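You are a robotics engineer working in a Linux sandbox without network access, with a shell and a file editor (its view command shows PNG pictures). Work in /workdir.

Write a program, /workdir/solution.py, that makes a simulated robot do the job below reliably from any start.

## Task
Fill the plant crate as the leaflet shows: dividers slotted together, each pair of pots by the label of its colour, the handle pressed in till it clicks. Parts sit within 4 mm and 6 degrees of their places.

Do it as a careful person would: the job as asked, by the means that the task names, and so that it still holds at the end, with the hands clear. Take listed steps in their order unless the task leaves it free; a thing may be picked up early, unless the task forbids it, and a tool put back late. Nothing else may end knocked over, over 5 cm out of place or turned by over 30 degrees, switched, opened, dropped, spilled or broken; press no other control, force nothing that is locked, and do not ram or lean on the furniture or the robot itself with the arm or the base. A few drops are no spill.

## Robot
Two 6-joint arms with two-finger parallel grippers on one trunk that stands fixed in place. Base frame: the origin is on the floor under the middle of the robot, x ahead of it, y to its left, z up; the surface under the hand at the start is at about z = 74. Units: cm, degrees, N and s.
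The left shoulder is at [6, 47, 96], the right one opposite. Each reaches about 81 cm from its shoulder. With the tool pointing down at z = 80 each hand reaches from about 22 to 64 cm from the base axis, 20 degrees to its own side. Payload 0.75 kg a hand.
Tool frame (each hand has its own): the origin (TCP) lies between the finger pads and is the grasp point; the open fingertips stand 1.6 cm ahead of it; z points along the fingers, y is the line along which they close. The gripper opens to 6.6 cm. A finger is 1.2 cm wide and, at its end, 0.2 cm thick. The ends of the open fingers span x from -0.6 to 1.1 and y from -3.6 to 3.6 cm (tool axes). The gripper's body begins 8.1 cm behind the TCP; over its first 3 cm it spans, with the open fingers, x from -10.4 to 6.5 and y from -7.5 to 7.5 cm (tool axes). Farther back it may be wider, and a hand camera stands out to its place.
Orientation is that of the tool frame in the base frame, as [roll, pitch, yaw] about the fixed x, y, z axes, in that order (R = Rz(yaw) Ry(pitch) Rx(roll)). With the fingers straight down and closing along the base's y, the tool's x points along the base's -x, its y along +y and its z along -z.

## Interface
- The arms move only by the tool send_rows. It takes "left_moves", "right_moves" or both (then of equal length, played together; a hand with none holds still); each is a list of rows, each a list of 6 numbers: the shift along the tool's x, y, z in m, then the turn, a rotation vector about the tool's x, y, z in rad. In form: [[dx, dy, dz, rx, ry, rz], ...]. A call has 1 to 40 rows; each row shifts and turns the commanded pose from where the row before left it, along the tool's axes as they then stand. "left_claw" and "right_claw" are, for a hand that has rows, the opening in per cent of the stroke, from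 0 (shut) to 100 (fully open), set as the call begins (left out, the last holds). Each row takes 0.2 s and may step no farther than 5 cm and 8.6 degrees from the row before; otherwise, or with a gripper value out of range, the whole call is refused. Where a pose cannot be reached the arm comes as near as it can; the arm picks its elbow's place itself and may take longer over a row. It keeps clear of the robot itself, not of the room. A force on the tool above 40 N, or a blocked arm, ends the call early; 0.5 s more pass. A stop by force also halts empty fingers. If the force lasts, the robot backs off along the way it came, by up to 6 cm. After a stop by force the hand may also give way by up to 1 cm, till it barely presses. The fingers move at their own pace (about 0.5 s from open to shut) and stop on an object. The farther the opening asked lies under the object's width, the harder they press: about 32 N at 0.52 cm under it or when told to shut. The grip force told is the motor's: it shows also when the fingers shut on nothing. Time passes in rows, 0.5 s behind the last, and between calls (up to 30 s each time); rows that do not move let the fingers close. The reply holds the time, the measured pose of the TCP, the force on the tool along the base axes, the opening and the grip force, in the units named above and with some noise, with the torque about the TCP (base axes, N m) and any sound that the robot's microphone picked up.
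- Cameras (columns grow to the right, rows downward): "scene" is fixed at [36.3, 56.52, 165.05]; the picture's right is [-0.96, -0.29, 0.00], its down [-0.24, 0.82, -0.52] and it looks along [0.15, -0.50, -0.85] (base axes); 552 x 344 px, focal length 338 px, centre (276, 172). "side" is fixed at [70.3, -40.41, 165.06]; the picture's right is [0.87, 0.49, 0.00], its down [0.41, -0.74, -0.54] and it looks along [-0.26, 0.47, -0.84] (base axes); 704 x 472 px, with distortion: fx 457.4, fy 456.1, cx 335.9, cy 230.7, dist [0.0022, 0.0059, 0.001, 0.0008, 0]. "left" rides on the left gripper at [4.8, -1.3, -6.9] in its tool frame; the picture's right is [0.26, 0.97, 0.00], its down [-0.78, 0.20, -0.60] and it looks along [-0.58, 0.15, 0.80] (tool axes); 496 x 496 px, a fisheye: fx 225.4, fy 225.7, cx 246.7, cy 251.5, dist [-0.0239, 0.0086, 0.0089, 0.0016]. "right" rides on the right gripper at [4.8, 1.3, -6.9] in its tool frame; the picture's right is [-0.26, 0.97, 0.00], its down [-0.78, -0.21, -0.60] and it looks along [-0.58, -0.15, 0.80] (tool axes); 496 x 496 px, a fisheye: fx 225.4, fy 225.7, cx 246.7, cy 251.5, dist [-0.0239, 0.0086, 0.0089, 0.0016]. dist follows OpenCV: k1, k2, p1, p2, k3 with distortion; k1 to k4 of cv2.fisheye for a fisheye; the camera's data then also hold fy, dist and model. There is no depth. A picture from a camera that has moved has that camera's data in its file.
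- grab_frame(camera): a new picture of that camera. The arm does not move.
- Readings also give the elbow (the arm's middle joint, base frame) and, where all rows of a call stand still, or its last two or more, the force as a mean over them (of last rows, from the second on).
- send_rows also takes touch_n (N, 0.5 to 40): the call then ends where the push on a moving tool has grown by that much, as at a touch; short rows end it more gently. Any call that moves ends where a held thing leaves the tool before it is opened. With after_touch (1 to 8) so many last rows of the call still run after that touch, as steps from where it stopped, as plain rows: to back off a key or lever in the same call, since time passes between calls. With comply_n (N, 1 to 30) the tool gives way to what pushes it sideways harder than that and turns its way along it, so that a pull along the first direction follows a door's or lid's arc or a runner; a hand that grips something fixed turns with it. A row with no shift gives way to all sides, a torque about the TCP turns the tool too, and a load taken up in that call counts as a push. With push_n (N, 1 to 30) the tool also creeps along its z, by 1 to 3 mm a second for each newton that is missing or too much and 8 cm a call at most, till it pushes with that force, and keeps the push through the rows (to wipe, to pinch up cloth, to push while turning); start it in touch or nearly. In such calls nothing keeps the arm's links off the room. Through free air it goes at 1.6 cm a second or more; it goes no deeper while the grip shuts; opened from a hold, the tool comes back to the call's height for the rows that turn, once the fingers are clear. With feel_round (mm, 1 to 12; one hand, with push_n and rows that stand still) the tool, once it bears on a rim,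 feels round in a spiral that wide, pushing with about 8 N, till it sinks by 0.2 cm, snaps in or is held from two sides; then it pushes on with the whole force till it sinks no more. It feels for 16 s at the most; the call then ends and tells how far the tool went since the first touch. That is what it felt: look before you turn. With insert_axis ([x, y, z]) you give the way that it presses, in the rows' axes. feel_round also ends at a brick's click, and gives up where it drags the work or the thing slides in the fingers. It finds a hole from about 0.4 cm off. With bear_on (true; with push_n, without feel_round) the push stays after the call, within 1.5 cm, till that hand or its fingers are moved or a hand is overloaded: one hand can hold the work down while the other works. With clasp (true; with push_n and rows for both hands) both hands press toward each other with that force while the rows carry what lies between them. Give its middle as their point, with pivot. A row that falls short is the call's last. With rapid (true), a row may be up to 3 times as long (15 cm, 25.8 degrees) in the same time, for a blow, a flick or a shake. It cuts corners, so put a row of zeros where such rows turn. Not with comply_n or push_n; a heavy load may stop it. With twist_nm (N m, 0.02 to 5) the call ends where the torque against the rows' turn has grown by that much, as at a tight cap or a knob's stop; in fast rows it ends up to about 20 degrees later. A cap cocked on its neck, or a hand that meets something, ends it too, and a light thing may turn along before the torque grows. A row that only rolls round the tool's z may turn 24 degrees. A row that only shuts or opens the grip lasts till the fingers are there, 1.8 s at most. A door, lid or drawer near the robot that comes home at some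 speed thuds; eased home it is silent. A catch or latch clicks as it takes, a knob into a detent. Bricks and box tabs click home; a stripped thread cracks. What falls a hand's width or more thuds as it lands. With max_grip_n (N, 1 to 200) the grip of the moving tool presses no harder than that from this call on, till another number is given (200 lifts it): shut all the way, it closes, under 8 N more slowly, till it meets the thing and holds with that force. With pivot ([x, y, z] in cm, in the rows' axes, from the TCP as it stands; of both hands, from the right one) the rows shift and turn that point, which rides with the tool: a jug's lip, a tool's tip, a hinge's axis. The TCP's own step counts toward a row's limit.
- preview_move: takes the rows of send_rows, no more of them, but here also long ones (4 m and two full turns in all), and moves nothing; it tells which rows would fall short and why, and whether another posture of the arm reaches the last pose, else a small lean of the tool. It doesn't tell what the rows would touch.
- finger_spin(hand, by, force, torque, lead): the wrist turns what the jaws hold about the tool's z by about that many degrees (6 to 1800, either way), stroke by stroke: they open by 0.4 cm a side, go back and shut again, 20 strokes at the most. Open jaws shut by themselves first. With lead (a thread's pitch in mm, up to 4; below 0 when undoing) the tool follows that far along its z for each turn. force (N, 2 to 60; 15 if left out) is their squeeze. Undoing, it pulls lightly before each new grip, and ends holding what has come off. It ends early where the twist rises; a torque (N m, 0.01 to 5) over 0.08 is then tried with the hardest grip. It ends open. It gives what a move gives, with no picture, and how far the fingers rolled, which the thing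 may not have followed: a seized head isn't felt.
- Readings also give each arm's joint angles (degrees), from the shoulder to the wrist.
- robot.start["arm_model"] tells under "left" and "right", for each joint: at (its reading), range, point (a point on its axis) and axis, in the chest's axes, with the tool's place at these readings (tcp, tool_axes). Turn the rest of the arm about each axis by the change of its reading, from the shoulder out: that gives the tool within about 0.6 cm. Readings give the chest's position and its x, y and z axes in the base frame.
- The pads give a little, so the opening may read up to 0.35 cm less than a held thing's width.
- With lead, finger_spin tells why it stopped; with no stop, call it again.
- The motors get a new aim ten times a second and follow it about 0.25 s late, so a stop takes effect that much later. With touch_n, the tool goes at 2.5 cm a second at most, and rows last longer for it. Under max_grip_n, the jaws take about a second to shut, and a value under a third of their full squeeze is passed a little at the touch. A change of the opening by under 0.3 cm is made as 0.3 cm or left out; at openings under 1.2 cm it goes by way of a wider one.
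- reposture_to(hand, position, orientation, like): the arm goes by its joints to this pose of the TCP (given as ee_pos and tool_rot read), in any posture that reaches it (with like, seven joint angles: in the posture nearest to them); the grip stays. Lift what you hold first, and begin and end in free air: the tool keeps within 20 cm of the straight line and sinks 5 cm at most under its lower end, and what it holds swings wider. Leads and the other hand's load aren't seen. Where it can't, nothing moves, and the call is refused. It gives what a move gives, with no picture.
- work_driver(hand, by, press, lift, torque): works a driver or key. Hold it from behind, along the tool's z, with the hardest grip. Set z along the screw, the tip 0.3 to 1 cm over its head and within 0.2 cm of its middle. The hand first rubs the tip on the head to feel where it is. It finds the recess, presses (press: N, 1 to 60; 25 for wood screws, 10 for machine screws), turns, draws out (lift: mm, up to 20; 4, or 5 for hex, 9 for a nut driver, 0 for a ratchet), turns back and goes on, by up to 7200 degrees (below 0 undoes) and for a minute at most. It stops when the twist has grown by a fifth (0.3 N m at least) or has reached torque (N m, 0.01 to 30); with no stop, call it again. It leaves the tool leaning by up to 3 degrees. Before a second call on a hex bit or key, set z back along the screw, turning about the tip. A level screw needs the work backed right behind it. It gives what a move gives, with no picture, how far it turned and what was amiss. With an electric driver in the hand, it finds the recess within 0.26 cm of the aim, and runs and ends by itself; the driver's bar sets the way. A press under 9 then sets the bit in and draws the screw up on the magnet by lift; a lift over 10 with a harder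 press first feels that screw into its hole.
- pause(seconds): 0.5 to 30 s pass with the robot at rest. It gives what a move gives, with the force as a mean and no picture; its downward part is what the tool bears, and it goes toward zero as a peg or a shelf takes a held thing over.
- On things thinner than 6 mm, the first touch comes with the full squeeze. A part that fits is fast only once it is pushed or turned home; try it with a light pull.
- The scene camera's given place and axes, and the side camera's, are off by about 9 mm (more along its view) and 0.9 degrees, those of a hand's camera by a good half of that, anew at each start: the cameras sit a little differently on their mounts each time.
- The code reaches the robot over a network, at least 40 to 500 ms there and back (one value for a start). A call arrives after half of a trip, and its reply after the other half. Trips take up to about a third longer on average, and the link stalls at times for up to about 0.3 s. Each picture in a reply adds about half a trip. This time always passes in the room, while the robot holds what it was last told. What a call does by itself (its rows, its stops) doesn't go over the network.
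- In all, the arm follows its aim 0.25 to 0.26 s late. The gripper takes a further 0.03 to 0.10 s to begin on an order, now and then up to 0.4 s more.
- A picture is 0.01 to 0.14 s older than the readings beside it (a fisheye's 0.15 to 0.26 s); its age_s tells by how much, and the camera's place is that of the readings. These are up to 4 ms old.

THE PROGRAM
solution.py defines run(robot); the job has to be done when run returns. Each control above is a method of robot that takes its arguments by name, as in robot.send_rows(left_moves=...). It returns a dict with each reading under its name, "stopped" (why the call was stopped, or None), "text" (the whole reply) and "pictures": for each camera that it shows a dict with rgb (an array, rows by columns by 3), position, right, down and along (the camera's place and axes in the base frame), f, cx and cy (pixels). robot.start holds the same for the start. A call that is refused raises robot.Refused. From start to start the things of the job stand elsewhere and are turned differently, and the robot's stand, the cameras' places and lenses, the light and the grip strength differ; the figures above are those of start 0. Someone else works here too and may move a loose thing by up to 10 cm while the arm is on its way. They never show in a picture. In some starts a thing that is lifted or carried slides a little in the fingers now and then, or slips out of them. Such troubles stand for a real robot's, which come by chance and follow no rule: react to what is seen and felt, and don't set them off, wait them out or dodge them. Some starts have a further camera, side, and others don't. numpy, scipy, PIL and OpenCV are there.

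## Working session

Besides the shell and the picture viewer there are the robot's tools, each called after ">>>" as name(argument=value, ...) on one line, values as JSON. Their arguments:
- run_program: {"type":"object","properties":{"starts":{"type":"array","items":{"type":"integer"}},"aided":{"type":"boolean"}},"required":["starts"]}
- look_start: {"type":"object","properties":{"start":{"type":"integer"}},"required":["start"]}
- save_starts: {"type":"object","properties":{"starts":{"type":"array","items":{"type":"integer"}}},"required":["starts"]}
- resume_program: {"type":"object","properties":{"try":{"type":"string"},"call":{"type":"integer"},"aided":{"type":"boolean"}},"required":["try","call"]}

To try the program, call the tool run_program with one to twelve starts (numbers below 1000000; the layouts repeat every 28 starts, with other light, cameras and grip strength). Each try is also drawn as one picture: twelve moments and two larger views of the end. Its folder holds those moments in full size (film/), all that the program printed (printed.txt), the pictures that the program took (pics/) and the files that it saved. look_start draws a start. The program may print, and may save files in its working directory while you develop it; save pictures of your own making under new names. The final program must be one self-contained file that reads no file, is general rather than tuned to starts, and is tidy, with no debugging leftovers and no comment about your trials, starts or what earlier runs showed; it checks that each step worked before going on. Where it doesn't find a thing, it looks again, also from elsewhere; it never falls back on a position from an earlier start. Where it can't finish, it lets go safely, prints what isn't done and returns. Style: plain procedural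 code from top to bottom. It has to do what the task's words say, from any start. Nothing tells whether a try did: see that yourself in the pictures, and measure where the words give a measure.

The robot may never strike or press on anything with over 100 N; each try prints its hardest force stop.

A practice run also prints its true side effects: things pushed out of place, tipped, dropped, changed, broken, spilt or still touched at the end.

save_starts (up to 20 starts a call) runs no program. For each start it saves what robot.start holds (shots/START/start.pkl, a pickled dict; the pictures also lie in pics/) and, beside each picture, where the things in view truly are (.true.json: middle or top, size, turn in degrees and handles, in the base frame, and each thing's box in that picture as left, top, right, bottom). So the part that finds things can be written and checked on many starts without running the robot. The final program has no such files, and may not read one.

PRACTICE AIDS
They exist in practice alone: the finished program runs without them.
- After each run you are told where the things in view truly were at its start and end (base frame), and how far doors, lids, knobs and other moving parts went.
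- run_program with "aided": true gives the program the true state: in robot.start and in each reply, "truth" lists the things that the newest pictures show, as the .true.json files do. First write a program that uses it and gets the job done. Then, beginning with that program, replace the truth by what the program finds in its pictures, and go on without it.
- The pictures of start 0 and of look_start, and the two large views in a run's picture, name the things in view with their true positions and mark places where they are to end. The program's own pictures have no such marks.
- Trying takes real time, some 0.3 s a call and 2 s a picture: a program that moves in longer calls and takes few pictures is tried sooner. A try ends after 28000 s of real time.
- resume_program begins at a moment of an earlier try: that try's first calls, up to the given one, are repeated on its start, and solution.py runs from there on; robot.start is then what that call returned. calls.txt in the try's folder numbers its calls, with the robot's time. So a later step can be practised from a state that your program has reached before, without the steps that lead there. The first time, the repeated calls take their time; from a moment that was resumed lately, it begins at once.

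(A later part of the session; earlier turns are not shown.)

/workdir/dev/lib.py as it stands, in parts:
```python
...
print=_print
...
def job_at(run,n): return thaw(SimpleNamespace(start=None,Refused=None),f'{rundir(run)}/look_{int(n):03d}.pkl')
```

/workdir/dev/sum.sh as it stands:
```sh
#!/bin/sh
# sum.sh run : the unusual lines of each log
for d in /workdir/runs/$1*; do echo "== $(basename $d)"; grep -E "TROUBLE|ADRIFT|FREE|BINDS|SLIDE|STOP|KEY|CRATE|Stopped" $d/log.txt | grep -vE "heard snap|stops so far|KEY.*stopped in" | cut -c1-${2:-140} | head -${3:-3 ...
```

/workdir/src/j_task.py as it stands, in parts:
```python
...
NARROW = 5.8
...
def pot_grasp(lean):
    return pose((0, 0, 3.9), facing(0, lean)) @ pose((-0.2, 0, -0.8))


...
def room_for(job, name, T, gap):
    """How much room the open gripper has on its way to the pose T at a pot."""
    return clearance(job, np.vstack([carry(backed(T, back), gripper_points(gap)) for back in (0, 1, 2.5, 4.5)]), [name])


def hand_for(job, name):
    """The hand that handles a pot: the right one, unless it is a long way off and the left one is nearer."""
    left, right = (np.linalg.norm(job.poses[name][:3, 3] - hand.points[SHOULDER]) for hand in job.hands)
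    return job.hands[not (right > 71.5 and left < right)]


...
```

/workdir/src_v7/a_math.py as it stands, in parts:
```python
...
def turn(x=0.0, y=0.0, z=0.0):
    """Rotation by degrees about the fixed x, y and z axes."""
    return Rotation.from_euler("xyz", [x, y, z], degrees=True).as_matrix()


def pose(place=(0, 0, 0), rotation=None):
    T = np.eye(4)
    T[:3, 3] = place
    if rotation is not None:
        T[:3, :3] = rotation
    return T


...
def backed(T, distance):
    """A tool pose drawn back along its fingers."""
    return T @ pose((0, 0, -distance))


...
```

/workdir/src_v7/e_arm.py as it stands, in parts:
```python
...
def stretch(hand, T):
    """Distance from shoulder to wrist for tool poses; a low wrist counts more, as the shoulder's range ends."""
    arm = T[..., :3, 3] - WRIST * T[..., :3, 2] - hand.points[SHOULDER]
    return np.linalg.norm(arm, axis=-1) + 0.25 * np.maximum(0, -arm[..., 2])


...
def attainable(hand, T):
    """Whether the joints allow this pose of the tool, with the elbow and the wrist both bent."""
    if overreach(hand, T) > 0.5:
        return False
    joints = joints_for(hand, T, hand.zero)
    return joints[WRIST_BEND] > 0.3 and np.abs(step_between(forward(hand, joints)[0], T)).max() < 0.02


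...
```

>>> run_program(starts=[116,134,123,112,113,118,126,131], aided=true)

```text
start 116: the program ran to its end; ended at 479 s after 313 calls; force stops 0; side effects: none; picture: runs/051_start116/film.png
truly, at the start (base frame, cm): short divider middle [49.5, 23.3, 76.8], turned -90.0 degrees; short divider middle [53.5, 23.3, 76.8], turned -90.0 degrees; long divider middle [57.5, 23.3, 76.8], turned -90.0 degrees; potted purple pup middle [66.6, -37.1, 78.3], turned 29.0 degrees; potted purple pup middle [52.2, -47.4, 78.3], turned 117.0 degrees; purple label middle [41.5, 15.8, 79.8], turned -90.0 degrees; potted green pup middle [45.2, -31.4, 78.3], turned 143.0 degrees; potted green pup middle [57.4, -39.9, 78.3], turned -84.0 degrees; green label middle [41.5, 30.8, 79.8], turned -90.0 degrees; potted yellow pup middle [43.0, -16.2, 78.3], turned -81.0 degrees; potted yellow pup middle [45.0, -44.7, 78.3], turned -83.0 degrees; yellow label middle [41.5, 23.3, 79.8], turned -90.0 degrees; crate handle middle [65.3, 23.3, 82.4], turned -90.0 degrees; blue potting board middle [52.5, -5.2, 76.1], turned -90.0 degrees; plant crate middle [57.0, -5.2, 77.1], turned -90.0 degrees
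truly, at the end (base frame, cm): short divider middle [43.8, -3.6, 77.1], turned 8.0 degrees; short divider middle [42.8, 2.9, 77.1], turned 8.0 degrees; long divider middle [43.3, -0.3, 77.1], turned -82.0 degrees; potted purple pup middle [39.1, 5.7, 78.9], turned 83.0 degrees; potted purple pup middle [45.7, 6.6, 78.9], turned 156.0 degrees; purple label middle [49.3, 7.1, 80.1], turned -82.0 degrees; potted green pup middle [46.6, 0.1, 78.9], turned 171.0 degrees; potted green pup middle [40.3, -0.7, 78.9], turned -38.0 degrees; green label middle [50.2, 0.6, 80.1], turned -82.0 degrees; potted yellow pup middle [47.4, -6.7, 78.9], turned -75.0 degrees; potted yellow pup middle [41.0, -7.2, 78.9], turned -37.0 degrees; yellow label middle [51.1, -6.0, 80.1], turned -82.0 degrees; crate handle middle [43.3, -0.4, 83.6], turned -82.0 degrees; plant crate middle [43.3, -0.4, 77.1], turned -82.0 degrees; blue potting board middle [52.5, -5.2, 76.1], turned -90.0 degrees

start 134: the program ran to its end; ended at 490 s after 297 calls; force stops 0; side effects: none; picture: runs/051_start134/film.png
truly, at the start (base frame, cm): short divider middle [49.5, 33.3, 76.8], turned -90.0 degrees; short divider middle [53.5, 33.3, 76.8], turned -90.0 degrees; long divider middle [57.5, 33.3, 76.8], turned -90.0 degrees; potted purple pup middle [65.3, -20.6, 78.3], turned -167.0 degrees; potted purple pup middle [61.3, -35.6, 78.3], turned -92.0 degrees; purple label middle [41.5, 25.8, 79.8], turned -90.0 degrees; potted green pup middle [50.4, -14.7, 78.3], turned 134.0 degrees; potted green pup middle [64.9, -28.5, 78.3], turned 49.0 degrees; green label middle [41.5, 40.8, 79.8], turned -90.0 degrees; potted yellow pup middle [42.8, -30.9, 78.3], turned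 -170.0 degrees; potted yellow pup middle [38.2, -22.7, 78.3], turned -28.0 degrees; yellow label middle [41.5, 33.3, 79.8], turned -90.0 degrees; crate handle middle [65.3, 33.3, 82.4], turned -90.0 degrees; blue potting board middle [52.5, 4.8, 76.1], turned -90.0 degrees; plant crate middle [57.0, 4.8, 77.1], turned -90.0 degrees
truly, at the end (base frame, cm): short divider middle [43.6, -0.5, 77.1], turned 12.0 degrees; short divider middle [42.2, 6.0, 77.1], turned 12.0 degrees; long divider middle [42.9, 2.7, 77.1], turned -78.0 degrees; potted purple pup middle [44.8, 9.9, 78.9], turned -120.0 degrees; potted purple pup middle [38.4, 8.7, 78.9], turned -44.0 degrees; purple label middle [48.4, 10.6, 80.1], turned -78.0 degrees; potted green pup middle [39.7, 2.1, 78.9], turned 154.0 degrees; potted green pup middle [46.2, 3.5, 78.9], turned 83.0 degrees; green label middle [49.7, 4.2, 80.1], turned -78.0 degrees; potted yellow pup middle [47.6, -3.1, 78.9], turned -147.0 degrees; potted yellow pup middle [41.0, -4.4, 78.9], turned -15.0 degrees; yellow label middle [51.1, -2.3, 80.1], turned -78.0 degrees; crate handle middle [42.9, 2.7, 83.6], turned -78.0 degrees; plant crate middle [42.9, 2.7, 77.1], turned -78.0 degrees; blue potting board middle [52.5, 4.8, 76.1], turned -90.0 degrees

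start 123: the program ran to its end; ended at 600 s after 355 calls; force stops 0; side effects: none; picture: runs/051_start123/film.png
truly, at the start (base frame, cm): short divider middle [44.5, 23.3, 76.8], turned -90.0 degrees; short divider middle [48.5, 23.3, 76.8], turned -90.0 degrees; long divider middle [52.5, 23.3, 76.8], turned -90.0 degrees; potted purple pup middle [55.8, -40.9, 78.3], turned 98.0 degrees; potted purple pup middle [33.5, -34.1, 78.3], turned 124.0 degrees; purple label middle [36.5, 15.8, 79.8], turned -90.0 degrees; potted green pup middle [33.3, -5.5, 78.3], turned 134.0 degrees; potted green pup middle [62.3, -33.9, 78.3], turned 50.0 degrees; green label middle [36.5, 30.8, 79.8], turned -90.0 degrees; potted yellow pup middle [36.9, -17.7, 78.3], turned -46.0 degrees; potted yellow pup middle [55.2, -23.2, 78.3], turned -108.0 degrees; yellow label middle [36.5, 23.3, 79.8], turned -90.0 degrees; crate handle middle [60.3, 23.3, 82.4], turned -90.0 degrees; blue potting board middle [47.5, -5.2, 76.1], turned -90.0 degrees; plant crate middle [52.0, -5.2, 77.1], turned -90.0 degrees
truly, at the end (base frame, cm): short divider middle [43.0, -1.4, 77.1], turned 12.0 degrees; short divider middle [41.7, 5.1, 77.1], turned 12.0 degrees; long divider middle [42.4, 1.9, 77.1], turned -78.0 degrees; potted purple pup middle [44.2, 9.1, 78.9], turned -167.0 degrees; potted purple pup middle [37.8, 7.6, 78.9], turned 158.0 degrees; purple label middle [47.9, 9.8, 80.1], turned -78.0 degrees; potted green pup middle [39.2, 1.2, 78.9], turned 135.0 degrees; potted green pup middle [45.6, 2.6, 78.9], turned 90.0 degrees; green label middle [49.1, 3.3, 80.1], turned -78.0 degrees; potted yellow pup middle [40.5, -5.2, 78.9], turned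 -40.0 degrees; potted yellow pup middle [46.8, -3.9, 78.9], turned -87.0 degrees; yellow label middle [50.5, -3.2, 80.1], turned -78.0 degrees; crate handle middle [42.3, 1.9, 83.6], turned -78.0 degrees; plant crate middle [42.3, 1.9, 77.1], turned -78.0 degrees; blue potting board middle [47.5, -5.2, 76.1], turned -90.0 degrees; crate leaflet middle [82.1, -3.4, 87.3], turned -79.0 degrees

start 112: the program ran to its end; ended at 527 s after 309 calls; force stops 0; side effects: none; picture: runs/051_start112/film.png
truly, at the start (base frame, cm): short divider middle [44.5, 33.3, 76.8], turned -90.0 degrees; short divider middle [48.5, 33.3, 76.8], turned -90.0 degrees; long divider middle [52.5, 33.3, 76.8], turned -90.0 degrees; potted purple pup middle [58.3, -21.3, 78.3], turned 170.0 degrees; potted purple pup middle [38.8, -33.4, 78.3], turned -112.0 degrees; purple label middle [36.5, 25.8, 79.8], turned -90.0 degrees; potted green pup middle [35.6, 2.8, 78.3], turned 161.0 degrees; potted green pup middle [52.1, -30.1, 78.3], turned -109.0 degrees; green label middle [36.5, 40.8, 79.8], turned -90.0 degrees; potted yellow pup middle [34.3, -11.2, 78.3], turned -84.0 degrees; potted yellow pup middle [48.0, -14.1, 78.3], turned 111.0 degrees; yellow label middle [36.5, 33.3, 79.8], turned -90.0 degrees; crate handle middle [60.3, 33.3, 82.4], turned -90.0 degrees; blue potting board middle [47.5, 4.8, 76.1], turned -90.0 degrees; plant crate middle [52.0, 4.8, 77.1], turned -90.0 degrees
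truly, at the end (base frame, cm): short divider middle [38.3, -0.7, 77.1], turned 4.0 degrees; short divider middle [37.9, 5.9, 77.1], turned 3.0 degrees; long divider middle [38.1, 2.6, 77.1], turned -87.0 degrees; potted purple pup middle [34.5, 9.0, 78.9], turned -153.0 degrees; potted purple pup middle [41.1, 9.4, 78.9], turned -76.0 degrees; purple label middle [44.7, 9.6, 80.1], turned -87.0 degrees; potted green pup middle [34.9, 2.4, 78.9], turned 159.0 degrees; potted green pup middle [41.4, 2.7, 78.9], turned -74.0 degrees; green label middle [45.0, 3.1, 80.1], turned -87.0 degrees; potted yellow pup middle [35.2, -4.2, 78.9], turned -80.0 degrees; potted yellow pup middle [41.9, -3.8, 78.9], turned 123.0 degrees; yellow label middle [45.4, -3.6, 80.1], turned -87.0 degrees; crate handle middle [38.1, 2.6, 83.6], turned -87.0 degrees; plant crate middle [38.1, 2.6, 77.1], turned -87.0 degrees; blue potting board middle [47.5, 4.8, 76.1], turned -90.0 degrees

start 113: the program ran to its end; ended at 455 s after 294 calls; force stops 0; side effects: none; picture: runs/051_start113/film.png
truly, at the start (base frame, cm): short divider middle [39.5, 23.3, 76.8], turned -90.0 degrees; short divider middle [43.5, 23.3, 76.8], turned -90.0 degrees; long divider middle [47.5, 23.3, 76.8], turned -90.0 degrees; potted purple pup middle [53.9, -30.8, 78.3], turned 114.0 degrees; potted purple pup middle [38.1, -38.3, 78.3], turned -124.0 degrees; purple label middle [31.5, 15.8, 79.8], turned -90.0 degrees; potted green pup middle [33.8, -31.6, 78.3], turned 90.0 degrees; potted green pup middle [46.1, -35.6, 78.3], turned -158.0 degrees; green label middle [31.5, 30.8, 79.8], turned -90.0 degrees; potted yellow pup middle [27.8, -17.0, 78.3], turned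 -141.0 degrees; potted yellow pup middle [27.7, -26.1, 78.3], turned -11.0 degrees; yellow label middle [31.5, 23.3, 79.8], turned -90.0 degrees; crate handle middle [55.3, 23.3, 82.4], turned -90.0 degrees; blue potting board middle [42.5, -5.2, 76.1], turned -90.0 degrees; plant crate middle [47.0, -5.2, 77.1], turned -90.0 degrees
truly, at the end (base frame, cm): short divider middle [36.4, -2.2, 77.1], turned 0.0 degrees; short divider middle [36.4, 4.3, 77.1], turned 0.0 degrees; long divider middle [36.4, 1.1, 77.1], turned -90.0 degrees; potted purple pup middle [39.7, 7.6, 78.9], turned 155.0 degrees; potted purple pup middle [33.2, 7.5, 78.9], turned -75.0 degrees; purple label middle [43.3, 7.7, 80.1], turned -90.0 degrees; potted green pup middle [39.8, 1.1, 78.9], turned 118.0 degrees; potted green pup middle [33.1, 1.1, 78.9], turned -44.0 degrees; green label middle [43.3, 1.1, 80.1], turned -90.0 degrees; potted yellow pup middle [39.6, -5.7, 78.9], turned -143.0 degrees; potted yellow pup middle [33.2, -5.6, 78.9], turned 2.0 degrees; yellow label middle [43.4, -5.5, 80.1], turned -90.0 degrees; crate handle middle [36.4, 1.0, 83.6], turned -90.0 degrees; plant crate middle [36.4, 1.0, 77.1], turned -90.0 degrees; blue potting board middle [42.5, -5.2, 76.1], turned -90.0 degrees; crate leaflet middle [73.9, -9.9, 87.3], turned -93.0 degrees

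start 118: the program ran to its end; ended at 583 s after 301 calls; force stops 0; side effects: none; picture: runs/051_start118/film.png
truly, at the start (base frame, cm): short divider middle [44.5, 33.3, 76.8], turned -90.0 degrees; short divider middle [48.5, 33.3, 76.8], turned -90.0 degrees; long divider middle [52.5, 33.3, 76.8], turned -90.0 degrees; potted purple pup middle [49.6, -29.3, 78.3], turned 1.0 degrees; potted purple pup middle [44.0, -37.1, 78.3], turned -140.0 degrees; purple label middle [36.5, 25.8, 79.8], turned -90.0 degrees; potted green pup middle [52.0, -15.1, 78.3], turned 25.0 degrees; potted green pup middle [60.1, -27.7, 78.3], turned 108.0 degrees; green label middle [36.5, 40.8, 79.8], turned -90.0 degrees; potted yellow pup middle [38.8, -19.9, 78.3], turned -54.0 degrees; potted yellow pup middle [31.7, -11.5, 78.3], turned 156.0 degrees; yellow label middle [36.5, 33.3, 79.8], turned -90.0 degrees; crate handle middle [60.3, 33.3, 82.4], turned -90.0 degrees; blue potting board middle [47.5, 4.8, 76.1], turned -90.0 degrees; plant crate middle [52.0, 4.8, 77.1], turned -90.0 degrees
truly, at the end (base frame, cm): short divider middle [38.4, -0.1, 77.1], turned 4.0 degrees; short divider middle [37.9, 6.5, 77.1], turned 4.0 degrees; long divider middle [38.1, 3.2, 77.1], turned -86.0 degrees; potted purple pup middle [40.8, 10.0, 78.9], turned 37.0 degrees; potted purple pup middle [34.3, 9.7, 78.9], turned -90.0 degrees; purple label middle [44.6, 10.2, 80.1], turned -86.0 degrees; potted green pup middle [34.9, 2.8, 78.9], turned 50.0 degrees; potted green pup middle [41.4, 3.4, 78.9], turned 143.0 degrees; green label middle [45.0, 3.7, 80.1], turned -86.0 degrees; potted yellow pup middle [35.3, -3.7, 78.9], turned -38.0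 degrees; potted yellow pup middle [41.9, -3.2, 78.9], turned 153.0 degrees; yellow label middle [45.5, -2.9, 80.1], turned -86.0 degrees; crate handle middle [38.1, 3.1, 83.6], turned -86.0 degrees; plant crate middle [38.1, 3.1, 77.1], turned -86.0 degrees; blue potting board middle [47.5, 4.8, 76.1], turned -90.0 degrees; crate leaflet middle [80.2, 7.2, 87.3], turned -92.0 degrees

start 126: the program ran to its end; ended at 353 s after 190 calls; force stops 0; side effects: none; picture: runs/051_start126/film.png
truly, at the start (base frame, cm): short divider middle [44.5, 28.3, 76.8], turned -90.0 degrees; short divider middle [48.5, 28.3, 76.8], turned -90.0 degrees; long divider middle [52.5, 28.3, 76.8], turned -90.0 degrees; potted purple pup middle [50.7, -25.0, 78.3], turned -54.0 degrees; potted purple pup middle [34.6, -27.2, 78.3], turned 32.0 degrees; purple label middle [36.5, 20.8, 79.8], turned -90.0 degrees; potted green pup middle [36.0, -17.0, 78.3], turned 112.0 degrees; potted green pup middle [59.0, -30.8, 78.3], turned -20.0 degrees; green label middle [36.5, 35.8, 79.8], turned -90.0 degrees; potted yellow pup middle [41.6, -46.4, 76.2], turned 4.0 degrees; potted yellow pup middle [58.2, -39.2, 78.3], turned 51.0 degrees; yellow label middle [36.5, 28.3, 79.8], turned -90.0 degrees; crate handle middle [60.3, 28.3, 82.4], turned -90.0 degrees; blue potting board middle [47.5, -0.2, 76.1], turned -90.0 degrees; plant crate middle [52.0, -0.2, 77.1], turned -90.0 degrees
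truly, at the end (base frame, cm): short divider middle [38.5, -0.4, 77.1], turned 0.0 degrees; short divider middle [38.5, 6.2, 77.1], turned 0.0 degrees; long divider middle [38.5, 2.9, 77.1], turned -90.0 degrees; potted purple pup middle [41.7, 9.5, 78.9], turned -24.0 degrees; potted purple pup middle [35.0, 9.5, 78.9], turned 62.0 degrees; purple label middle [36.5, 20.8, 79.8], turned -90.0 degrees; potted green pup middle [41.6, 2.9, 78.9], turned 122.0 degrees; potted green pup middle [35.1, 2.9, 78.9], turned 22.0 degrees; green label middle [36.5, 35.8, 79.8], turned -90.0 degrees; potted yellow pup middle [52.9, -40.3, 77.4], turned 36.0 degrees; potted yellow pup middle [58.2, -39.2, 78.3], turned 51.0 degrees; yellow label middle [36.5, 28.3, 79.8], turned -90.0 degrees; crate handle middle [60.3, 28.3, 82.3], turned -90.0 degrees; plant crate middle [38.5, 2.9, 77.1], turned -90.0 degrees; blue potting board middle [47.5, -0.2, 76.1], turned -90.0 degrees
Stopped, as a pot lies where the hand can't stand it up. Not done: yellow pot, yellow pot, centring the pots, yellow label, green label, purple label, handle, pressing the handle home.

start 131: the program ran to its end; ended at 516 s after 299 calls; force stops 0; side effects: none; picture: runs/051_start131/film.png
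truly, at the start (base frame, cm): short divider middle [39.5, 23.3, 76.8], turned -90.0 degrees; short divider middle [43.5, 23.3, 76.8], turned -90.0 degrees; long divider middle [47.5, 23.3, 76.8], turned -90.0 degrees; potted purple pup middle [52.9, -35.4, 78.3], turned -95.0 degrees; potted purple pup middle [29.0, -39.4, 78.3], turned -154.0 degrees; purple label middle [31.5, 15.8, 79.8], turned -90.0 degrees; potted green pup middle [30.7, -26.8, 78.3], turned 116.0 degrees; potted green pup middle [53.1, -41.8, 78.3], turned -2.0 degrees; green label middle [31.5, 30.8, 79.8], turned -90.0 degrees; potted yellow pup middle [38.3, -41.3, 78.3], turned 4.0 degrees; potted yellow pup middle [47.2, -46.6, 78.3], turned 91.0 degrees; yellow label middle [31.5, 23.3, 79.8], turned -90.0 degrees; crate handle middle [55.3, 23.3, 82.4], turned -90.0 degrees; blue potting board middle [42.5, -5.2, 76.1], turned -90.0 degrees; plant crate middle [47.0, -5.2, 77.1], turned -90.0 degrees
truly, at the end (base frame, cm): short divider middle [36.9, -2.0, 77.1], turned -1.0 degrees; short divider middle [37.0, 4.7, 77.1], turned -1.0 degrees; long divider middle [36.9, 1.3, 77.1], turned -91.0 degrees; potted purple pup middle [40.3, 7.9, 78.9], turned -80.0 degrees; potted purple pup middle [33.8, 8.0, 78.9], turned -4.0 degrees; purple label middle [43.9, 7.7, 80.1], turned -91.0 degrees; potted green pup middle [33.5, 1.3, 78.9], turned 137.0 degrees; potted green pup middle [40.2, 1.2, 78.9], turned 47.0 degrees; green label middle [43.9, 1.3, 80.1], turned -91.0 degrees; potted yellow pup middle [40.2, -5.3, 78.9], turned 44.0 degrees; potted yellow pup middle [33.6, -5.2, 78.9], turned 148.0 degrees; yellow label middle [43.8, -5.3, 80.1], turned -91.0 degrees; crate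 handle middle [36.9, 1.3, 83.6], turned -90.0 degrees; plant crate middle [36.9, 1.3, 77.1], turned -91.0 degrees; blue potting board middle [42.5, -5.2, 76.1], turned -90.0 degrees; crate leaflet middle [75.5, -3.1, 87.3], turned -87.0 degrees
```

```bash
cd /workdir; dev/sum.sh 051; grep -n ASTRAY runs/051*/log.txt; cat runs/051_start126/log.txt | cut -c1-220 | tail -90
```

```text
== 051_start112
   SLIDE handle [-0.19  0.21  0.44] [-2.75  0.42 -0.41]
== 051_start113
TROUBLE 139 the pot 2 is not where it was
== 051_start116
   SLIDE second short divider [-0.54  0.41  2.56] [ 0.19 -0.29  0.16]
== 051_start118
   SLIDE first short divider [-0.23  1.74  1.81] [-0.01  5.51  0.25]
   SLIDE second short divider [-0.74  0.88  3.29] [0.09 0.22 0.14]
   SLIDE pot 3 [-1.74  0.28 -3.8 ] [-0.02  0.26 -0.  ]
   SLIDE label 2 [-0.22  0.67  5.65] [0.03 1.53 0.12]
== 051_start123
  STOP 120 stopped in row 5 (right hand): the held thing left the tool; the commanded pose is now the measured one
TROUBLE 120 the pot 4 slipped out of the fingers
   SLIDE handle [ 0.51 -0.21 -1.32] [ 2.08 -2.57 -0.09]
== 051_start126
   SLIDE second short divider [-0.73  1.44  4.46] [0.19 3.07 0.16]
   SLIDE second short divider [-0.69 -0.74  3.69] [-0.04 -1.05  0.16]
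   SLIDE long divider [-0.69  0.94  3.68] [0.22 2.13 0.26]
   SLIDE pot 3 [0.46 0.09 2.71] [ 0.07 -1.81 -0.04]
   SLIDE pot 5 [3.26 0.08 0.66] [ 0.14  0.42 -0.03]
  STOP 174 stopped in row 6 (right hand): the held thing left the tool; the commanded pose is now the measured one
TROUBLE 174 the pot 6 slipped out of the fingers
TROUBLE 178 a pot lies where the hand can't stand it up
TROUBLE 180 a pot lies where the hand can't stand it up
TROUBLE 182 a pot lies where the hand can't stand it up
TROUBLE 184 a pot lies where the hand can't stand it up
TROUBLE 186 a pot lies where the hand can't stand it up
TROUBLE 188 a pot lies where the hand can't stand it up
Stopped, as a pot lies where the hand can't stand it up. Not done: yellow pot, yellow pot, centring the pots, yellow label, green label, pur
== 051_start131
   SLIDE pot 5 [ 3.34  0.19 -0.38] [-0.02  1.1   0.01]
== 051_start134
   SLIDE first short divider [-0.24  0.99  1.32] [-0.17  4.44  0.16]
   gap 4.45
  look 129 r:board 42/42 r:pot 50/69
  look 131 r:board 117/185 r:crate 101/112 r:pot 48/69
  look 135 r:board 131/213 r:crate 103/105 r:pot 36/67
   pot over [-1.17 -0.    3.29]
  look 139 r:board 186/265 r:crate 196/199 r:pot 48/74
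pot 1 seated [-1.66  0.15  0.09 -0.02  0.03  0.11]
STEP 7 purple pot checkpoint 139
   TRUTH [-3.3  6.6] est [-1.66  0.15] true [-1.42  0.3 ] | [3.3 6.6] est [-0.93 -0.53] true [-0.43 -0.28]
  look 141 r:board 79/88 r:crate 111/127 r:pot 67/71
   grasp miss [-0.7   0.07 -0.95  0.17  0.06  0.09]
   gap 4.42
  look 145 r:board 49/56 r:crate 48/53 r:pot 51/65
  look 147 r:board 108/127 r:crate 120/123 r:pot 47/65
  look 150 r:board 93/119 r:crate 95/97 r:pot 34/65
   pot over [0.67 1.03 2.63]
  look 154 r:board 142/182 r:crate 189/191 r:pot 58/73
pot 4 seated [-1.67 -0.52  0.1  -0.02  0.   -0.11]
STEP 8 green pot checkpoint 154
   TRUTH [-3.3  6.6] est [-1.66  0.15] true [-1.42  0.3 ] | [3.3 6.6] est [-0.93 -0.53] true [-0.43 -0.28] | [3.3 0. ] est [-1.67 -0.52] true [-2.   -0.27]
  look 156 r:board 12/13 r:pot 68/75
   grasp miss [-1.52  1.66  0.2   0.11  0.33  0.05]
   gap 4.45
   SLIDE pot 5 [3.26 0.08 0.66] [ 0.14  0.42 -0.03]
  look 160 r:board 5/5 r:pot 58/69
  look 162 r:board 128/185 r:crate 224/229 r:pot 55/67
  look 164 r:board 115/174 r:crate 149/156 r:pot 48/67
   pot over [-0.31  1.    2.3 ]
  look 168 r:board 176/250 r:crate 258/264 r:pot 62/75
pot 5 seated [-0.66 -0.19  0.15 -0.05  0.06 -0.11]
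STEP 9 green pot checkpoint 168
   TRUTH [-3.3  6.6] est [-1.66  0.15] true [-1.42  0.3 ] | [3.3 6.6] est [-0.93 -0.53] true [-0.43 -0.28] | [3.3 0. ] est [-1.67 -0.52] true [-2.   -0.27] | [-3.3  0. ] est [-0.66 -0.19] true [-1.   0.3]
  look 170 r:board 20/21 r:pot 69/75
   grasp miss [ 0.66  0.92  2.08  0.06 -0.23 -0.09]
   gap 4.45
  look 173 r:board 13/13 r:pot 54/67
  STOP 174 stopped in row 6 (right hand): the held thing left the tool; the commanded pose is now the measured one
  KEY 174 stopped in row 6 (right hand) the held thing left the tool; the commanded pose is now the measured one
TROUBLE 174 the pot 6 slipped out of the fingers
checkpoint 174
   TRUTH [-3.3  6.6] est [-1.66  0.15] true [-1.42  0.3 ] | [3.3 6.6] est [-0.93 -0.53] true [-0.43 -0.28] | [3.3 0. ] est [-1.67 -0.52] true [-2.   -0.27] | [-3.3  0. ] est [-0.66 -0.19] true [-1.   0.3]
Trying again: the pot 6 slipped out of the fingers.
  look 176 r:board 23/27
  pot? [  4. -40.] 0.62 0.54 [  4.95 -39.6    2.02] 0.84 0.18
  pot? [  6. -42.] 0.27 0.35 [  5.25 -40.4    2.03] 0.79 0.18
  pot? [  3. -38.] 0.17 0.53 [  4.92 -39.59   2.03] 0.85 0.18
  in cell? 0.0 [0. 0. 0.]
  in cell? 0.0 [0. 0. 0.]
  look 178 r:board 79/88 r:crate 62/63
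  pot? [  3. -39.] 0.56 0.72 [  4.89 -39.56   2.04] 0.81 0.18
pot 6 [  3.64 -37.79   1.64] 0.18 [0. 0. 6.]
TROUBLE 178 a pot lies where the hand can't stand it up
checkpoint 178
   TRUTH [-3.3  6.6] est [-1.66  0.15] true [-1.42  0.3 ] | [3.3 6.6] est [-0.93 -0.53] true [-0.43 -0.28] | [3.3 0. ] est [-1.67 -0.52] true [-2.   -0.27] | [-3.3  0. ] est [-0.66 -0.19] true [-1.   0.3]
Trying again: a pot lies where the hand can't stand it up.
  look 180 r:board 22/25
  pot? [  4. -40.] 0.65 0.72 [  4.88 -39.58   2.03] 0.89 0.18
pot 6 [  3.65 -37.8    1.62] 0.18 [ 0.  0. 57.]
TROUBLE 180 a pot lies where the hand can't stand it up
checkpoint 180
   TRUTH [-3.3  6.6] est [-1.66  0.15] true [-1.42  0.3 ] | [3.3 6.6] est [-0.93 -0.53] true [-0.43 -0.28] | [3.3 0. ] est [-1.67 -0.52] true [-2.   -0.27] | [-3.3  0. ] est [-0.66 -0.19] true [-1.   0.3]
Trying again: a pot lies where the hand can't stand it up.
  look 182 r:board 23/25
  pot? [  4. -40.] 0.58 0.7 [  4.88 -39.56   2.03] 0.75 0.18
pot 6 [  3.66 -37.77   1.63] 0.18 [ 0.  0. 57.]
TROUBLE 182 a pot lies where the hand can't stand it up
checkpoint 182
   TRUTH [-3.3  6.6] est [-1.66  0.15] true [-1.42  0.3 ] | [3.3 6.6] est [-0.93 -0.53] true [-0.43 -0.28] | [3.3 0. ] est [-1.67 -0.52] true [-2.   -0.27] | [-3.3  0. ] est [-0.66 -0.19] true [-1.   0.3]
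Trying again: a pot lies where the hand can't stand it up.
  look 184 r:board 21/24
  pot? [  4. -40.] 0.64 0.69 [  4.86 -39.57   2.03] 0.81 0.18
pot 6 [  3.64 -37.79   1.63] 0.18 [ 0.  0. 57.]
TROUBLE 184 a pot lies where the hand can't stand it up
checkpoint 184
   TRUTH [-3.3  6.6] est [-1.66  0.15] true [-1.42  0.3 ] | [3.3 6.6] est [-0.93 -0.53] true [-0.43 -0.28] | [3.3 0. ] est [-1.67 -0.52] true [-2.   -0.27] | [-3.3  0. ] est [-0.66 -0.19] true [-1.   0.3]
Trying again: a pot lies where the hand can't stand it up.
  look 186 r:board 22/25
  pot? [  4. -40.] 0.61 0.65 [  4.87 -39.59   2.04] 0.84 0.18
pot 6 [  3.64 -37.81   1.63] 0.18 [ 0.  0. 59.]
TROUBLE 186 a pot lies where the hand can't stand it up
checkpoint 186
   TRUTH [-3.3  6.6] est [-1.66  0.15] true [-1.42  0.3 ] | [3.3 6.6] est [-0.93 -0.53] true [-0.43 -0.28] | [3.3 0. ] est [-1.67 -0.52] true [-2.   -0.27] | [-3.3  0. ] est [-0.66 -0.19] true [-1.   0.3]
Trying again: a pot lies where the hand can't stand it up.
  look 188 r:board 22/25
  pot? [  4. -40.] 0.64 0.69 [  4.87 -39.57   2.03] 0.87 0.18
pot 6 [  3.66 -37.78   1.63] 0.18 [ 0.  0. 60.]
TROUBLE 188 a pot lies where the hand can't stand it up
checkpoint 188
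   TRUTH [-3.3  6.6] est [-1.66  0.15] true [-1.42  0.3 ] | [3.3 6.6] est [-0.93 -0.53] true [-0.43 -0.28] | [3.3 0. ] est [-1.67 -0.52] true [-2.   -0.27] | [-3.3  0. ] est [-0.66 -0.19] true [-1.   0.3]
Stopped, as a pot lies where the hand can't stand it up. Not done: yellow pot, yellow pot, centring the pots, yellow label, green label, purple label, handle, pressing the handle home.
```

View /workdir/runs/051_start126/film.png

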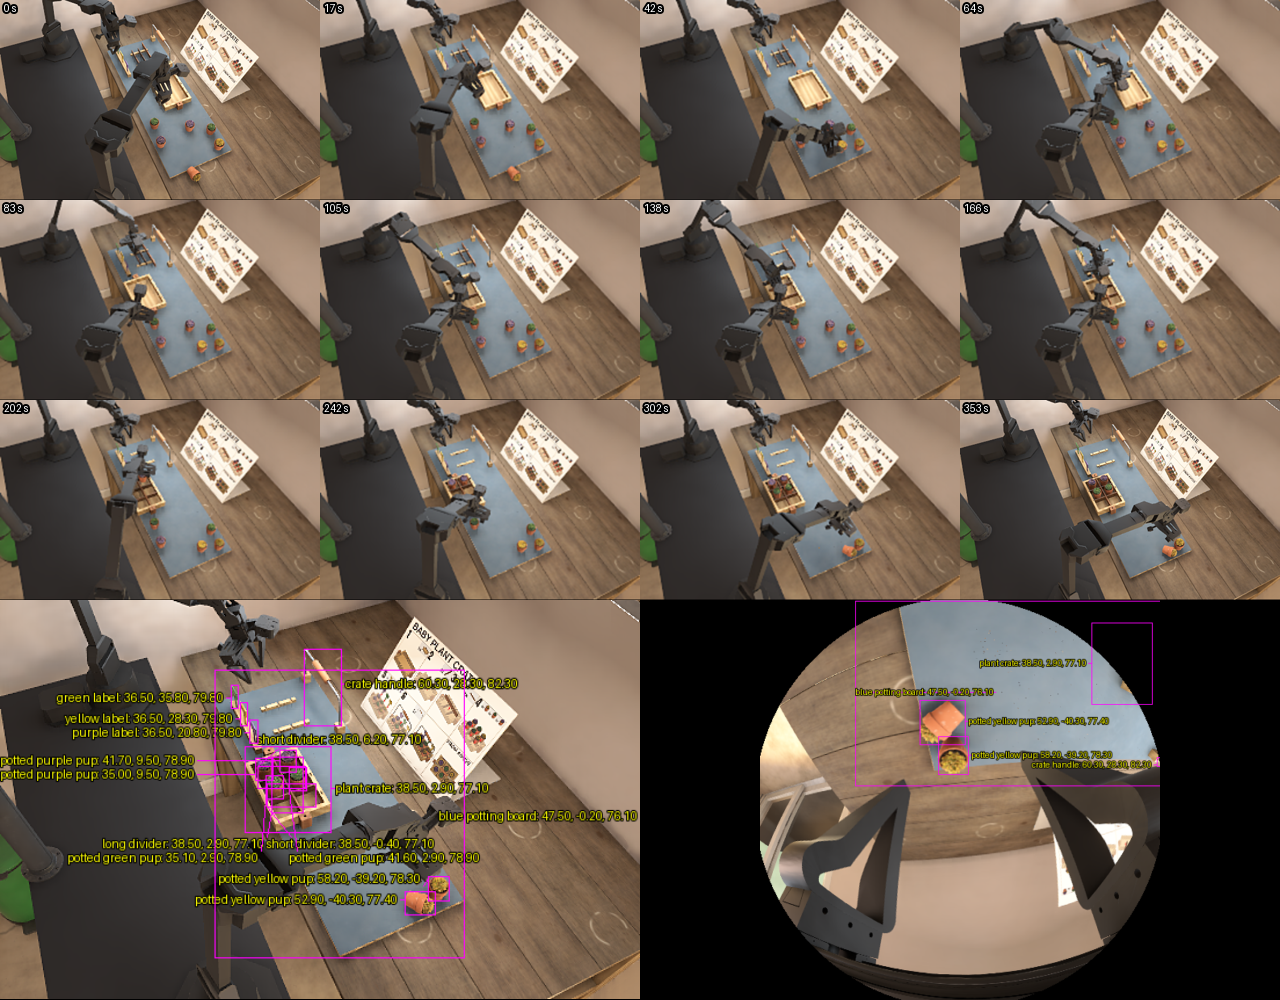

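```bash
cd /workdir/dev; cat lib.py; cat > t_right.py <<'E'
from lib import *
job=job_at('051_126',188)
name='pot 6'; hand=hand_for(job,name); print(hand.name, job.poses[name].round(2), {n:job.poses[n][:3,3].round(1) for n in job.pots})
for slant, roll, flip in product(range(40,126,7), (0, -12, 12, -24, 24), (0, 1)):
    grasp = pose(rotation=turn(z=roll + 180 * flip)) @ pot_grasp(-slant if flip else slant)
    T = job.poses[name] @ grasp
    a=attainable(hand, T) and attainable(hand, backed(T, 4.5))
    if a: print(slant,roll,flip,round(room_for(job,name,T,NARROW),2),round(stretch(hand,T),1))
del job.things['pot 3' ]
E
python3 t_right.py
```

```text
import glob,pickle,json,os,time
for _f in sorted(glob.glob('/workdir/src/[a-y]_*.py')): exec(compile(open(_f).read(),_f,'exec'))
np.set_printoptions(precision=2,suppress=True,linewidth=200)
def load(f):
    c=json.load(open(f[:-4]+'.json')); c['rgb']=cv2.imread(f)[:,:,::-1].copy(); return c
def cam_pose(c): return pose(c['position'],Rotation.from_matrix(np.array([c['right'],c['down'],c['along']]).T).as_matrix())
def truth(s):
    th={}
    for f in glob.glob(f'/workdir/shots/{s}/pics/*.true.json'):
        for t in json.load(open(f))['things']: th[(t['name'],tuple(t['centre']))]=t
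    return list(th.values())
def start(s): return pickle.load(open(f'/workdir/shots/{s}/start.pkl','rb'))
def draw(pic,cam,things,poses,names=None,s=3):
    im=cv2.resize(pic['rgb'][:,:,::-1],None,fx=s,fy=s,interpolation=cv2.INTER_CUBIC)
    for n in names or things:
        if not len(things[n]['edges']): continue
        l=scan(pic,cam,n,things,poses,2)
        if l is None: continue
        o,t=nearest_edges(l['strength'])
        for (u,v),oo,tt in zip(l['uv'],o,t):
            cv2.circle(im,(int((u+.5)*s*16-8),int((v+.5)*s*16-8)),int(7*s),(0,255,0) if abs(oo)<.9 and tt>.3 else (0,0,255),-1,cv2.LINE_AA,4)
    return im
exec(compile(open('/workdir/dev/harness.py').read(),'harness','exec'))
print=_print
def rundir(n): return sorted(glob.glob(f'/workdir/runs/{n}*'))[-1] if '_' not in n else sorted(glob.glob(f'/workdir/runs/{n.split("_")[0]}*_start{n.split("_")[1]}'))[-1]
def job_at(run,n): return thaw(SimpleNamespace(start=None,Refused=None),f'{rundir(run)}/look_{int(n):03d}.pkl')
right [[  0.11   0.81   0.58  52.37]
 [ -0.15   0.59  -0.8  -37.94]
 [ -0.98   0.     0.18  76.86]
 [  0.     0.     0.     1.  ]] {'pot 1': array([34.8,  9.2, 75.8]), 'pot 2': array([ 59.5, -39.1,  75.2]), 'pot 3': array([41.5,  9.4, 75.8]), 'pot 4': array([41.6,  2.8, 75.8]), 'pot 5': array([35.1,  2.6, 75.8]), 'pot 6': array([ 52.4, -37.9,  76.9])}
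40 0 0 -0.76 57.4
40 0 1 -0.63 57.1
40 12 0 -0.69 55.4
40 12 1 -0.66 55.1
40 24 0 -0.51 53.9
40 24 1 -0.45 53.5
47 0 0 -0.66 55.6
47 0 1 -0.69 55.4
47 12 0 -0.68 53.4
47 12 1 -0.65 53.0
47 24 0 -0.36 51.6
47 24 1 -0.32 51.2
54 0 0 -0.72 54.0
54 0 1 -0.75 53.8
54 -12 0 -0.75 56.9
54 -12 1 -0.76 56.7
54 12 0 -0.67 51.4
54 12 1 -0.64 51.1
54 24 0 -0.22 49.3
54 24 1 -0.19 48.9
61 0 0 -0.69 52.6
61 0 1 -0.67 52.4
61 -12 0 -0.77 55.8
61 -12 1 -0.82 55.6
61 12 0 -0.63 49.6
61 12 1 -0.59 49.4
61 24 0 -0.09 47.1
61 24 1 -0.06 46.7
68 0 0 -0.69 51.3
68 0 1 -0.67 51.1
68 -12 0 -0.9 54.7
68 -12 1 -0.94 54.5
68 12 0 -0.58 48.0
68 12 1 -0.55 47.8
68 24 0 0.04 45.1
68 24 1 0.06 44.8
75 0 0 -0.69 49.9
75 0 1 -0.67 49.7
75 -12 0 -1.0 53.6
75 -12 1 -0.98 53.4
75 12 0 -0.53 46.4
75 12 1 -0.5 46.2
75 -24 0 -0.95 57.2
75 -24 1 -1.35 57.1
75 24 0 0.16 43.3
75 24 1 0.11 43.0
82 0 0 -0.79 48.7
82 0 1 -0.77 48.5
82 -12 0 -0.99 52.5
82 -12 1 -0.96 52.4
82 12 0 -0.42 45.0
82 12 1 -0.43 44.8
82 -24 0 -1.25 56.3
82 -24 1 -1.28 56.1
82 24 0 0.15 41.6
82 24 1 0.08 41.4
89 0 0 -0.71 47.5
89 0 1 -0.77 47.4
89 -12 0 -0.9 51.5
89 -12 1 -0.92 51.3
89 12 0 -0.32 43.7
89 12 1 -0.33 43.5
89 -24 0 -1.1 55.4
89 -24 1 -1.17 55.2
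96 0 0 -0.65 46.5
96 0 1 -0.62 46.4
96 -12 0 -0.84 50.5
96 -12 1 -0.83 50.4
96 12 0 -0.22 42.6
96 12 1 -0.25 42.4
96 -24 0 -0.99 54.5
96 -24 1 -1.1 54.4
103 0 0 -0.62 45.6
103 0 1 -0.6 45.5
103 -12 0 -0.72 49.6
103 -12 1 -0.64 49.5
103 12 0 -0.14 41.7
103 12 1 -0.18 41.6
103 -24 0 -0.93 53.8
103 -24 1 -1.08 53.7
110 0 0 -0.58 45.0
110 0 1 -0.53 44.9
110 -12 0 -0.65 49.0
110 -12 1 -0.61 49.0
110 12 0 -0.08 41.3
110 12 1 -0.13 41.2
110 -24 0 -0.91 53.2
110 -24 1 -0.76 53.1
110 24 0 0.1 38.0
110 24 1 0.07 38.0
117 0 0 -0.48 44.8
117 0 1 -0.42 44.8
117 -12 0 -0.59 48.7
117 -12 1 -0.51 48.6
117 12 0 -0.04 41.2
117 12 1 -0.1 41.2
117 -24 0 -0.7 52.7
117 -24 1 -0.49 52.6
117 24 0 0.1 38.1
117 24 1 0.08 38.2
124 0 0 -0.36 44.9
124 0 1 -0.3 44.9
124 -12 0 -0.48 48.5
124 -12 1 -0.41 48.5
124 12 0 -0.01 41.5
124 12 1 0.01 41.6
124 -24 0 -0.47 52.3
124 -24 1 -1.27 52.3
124 24 1 -1.27 38.7
```

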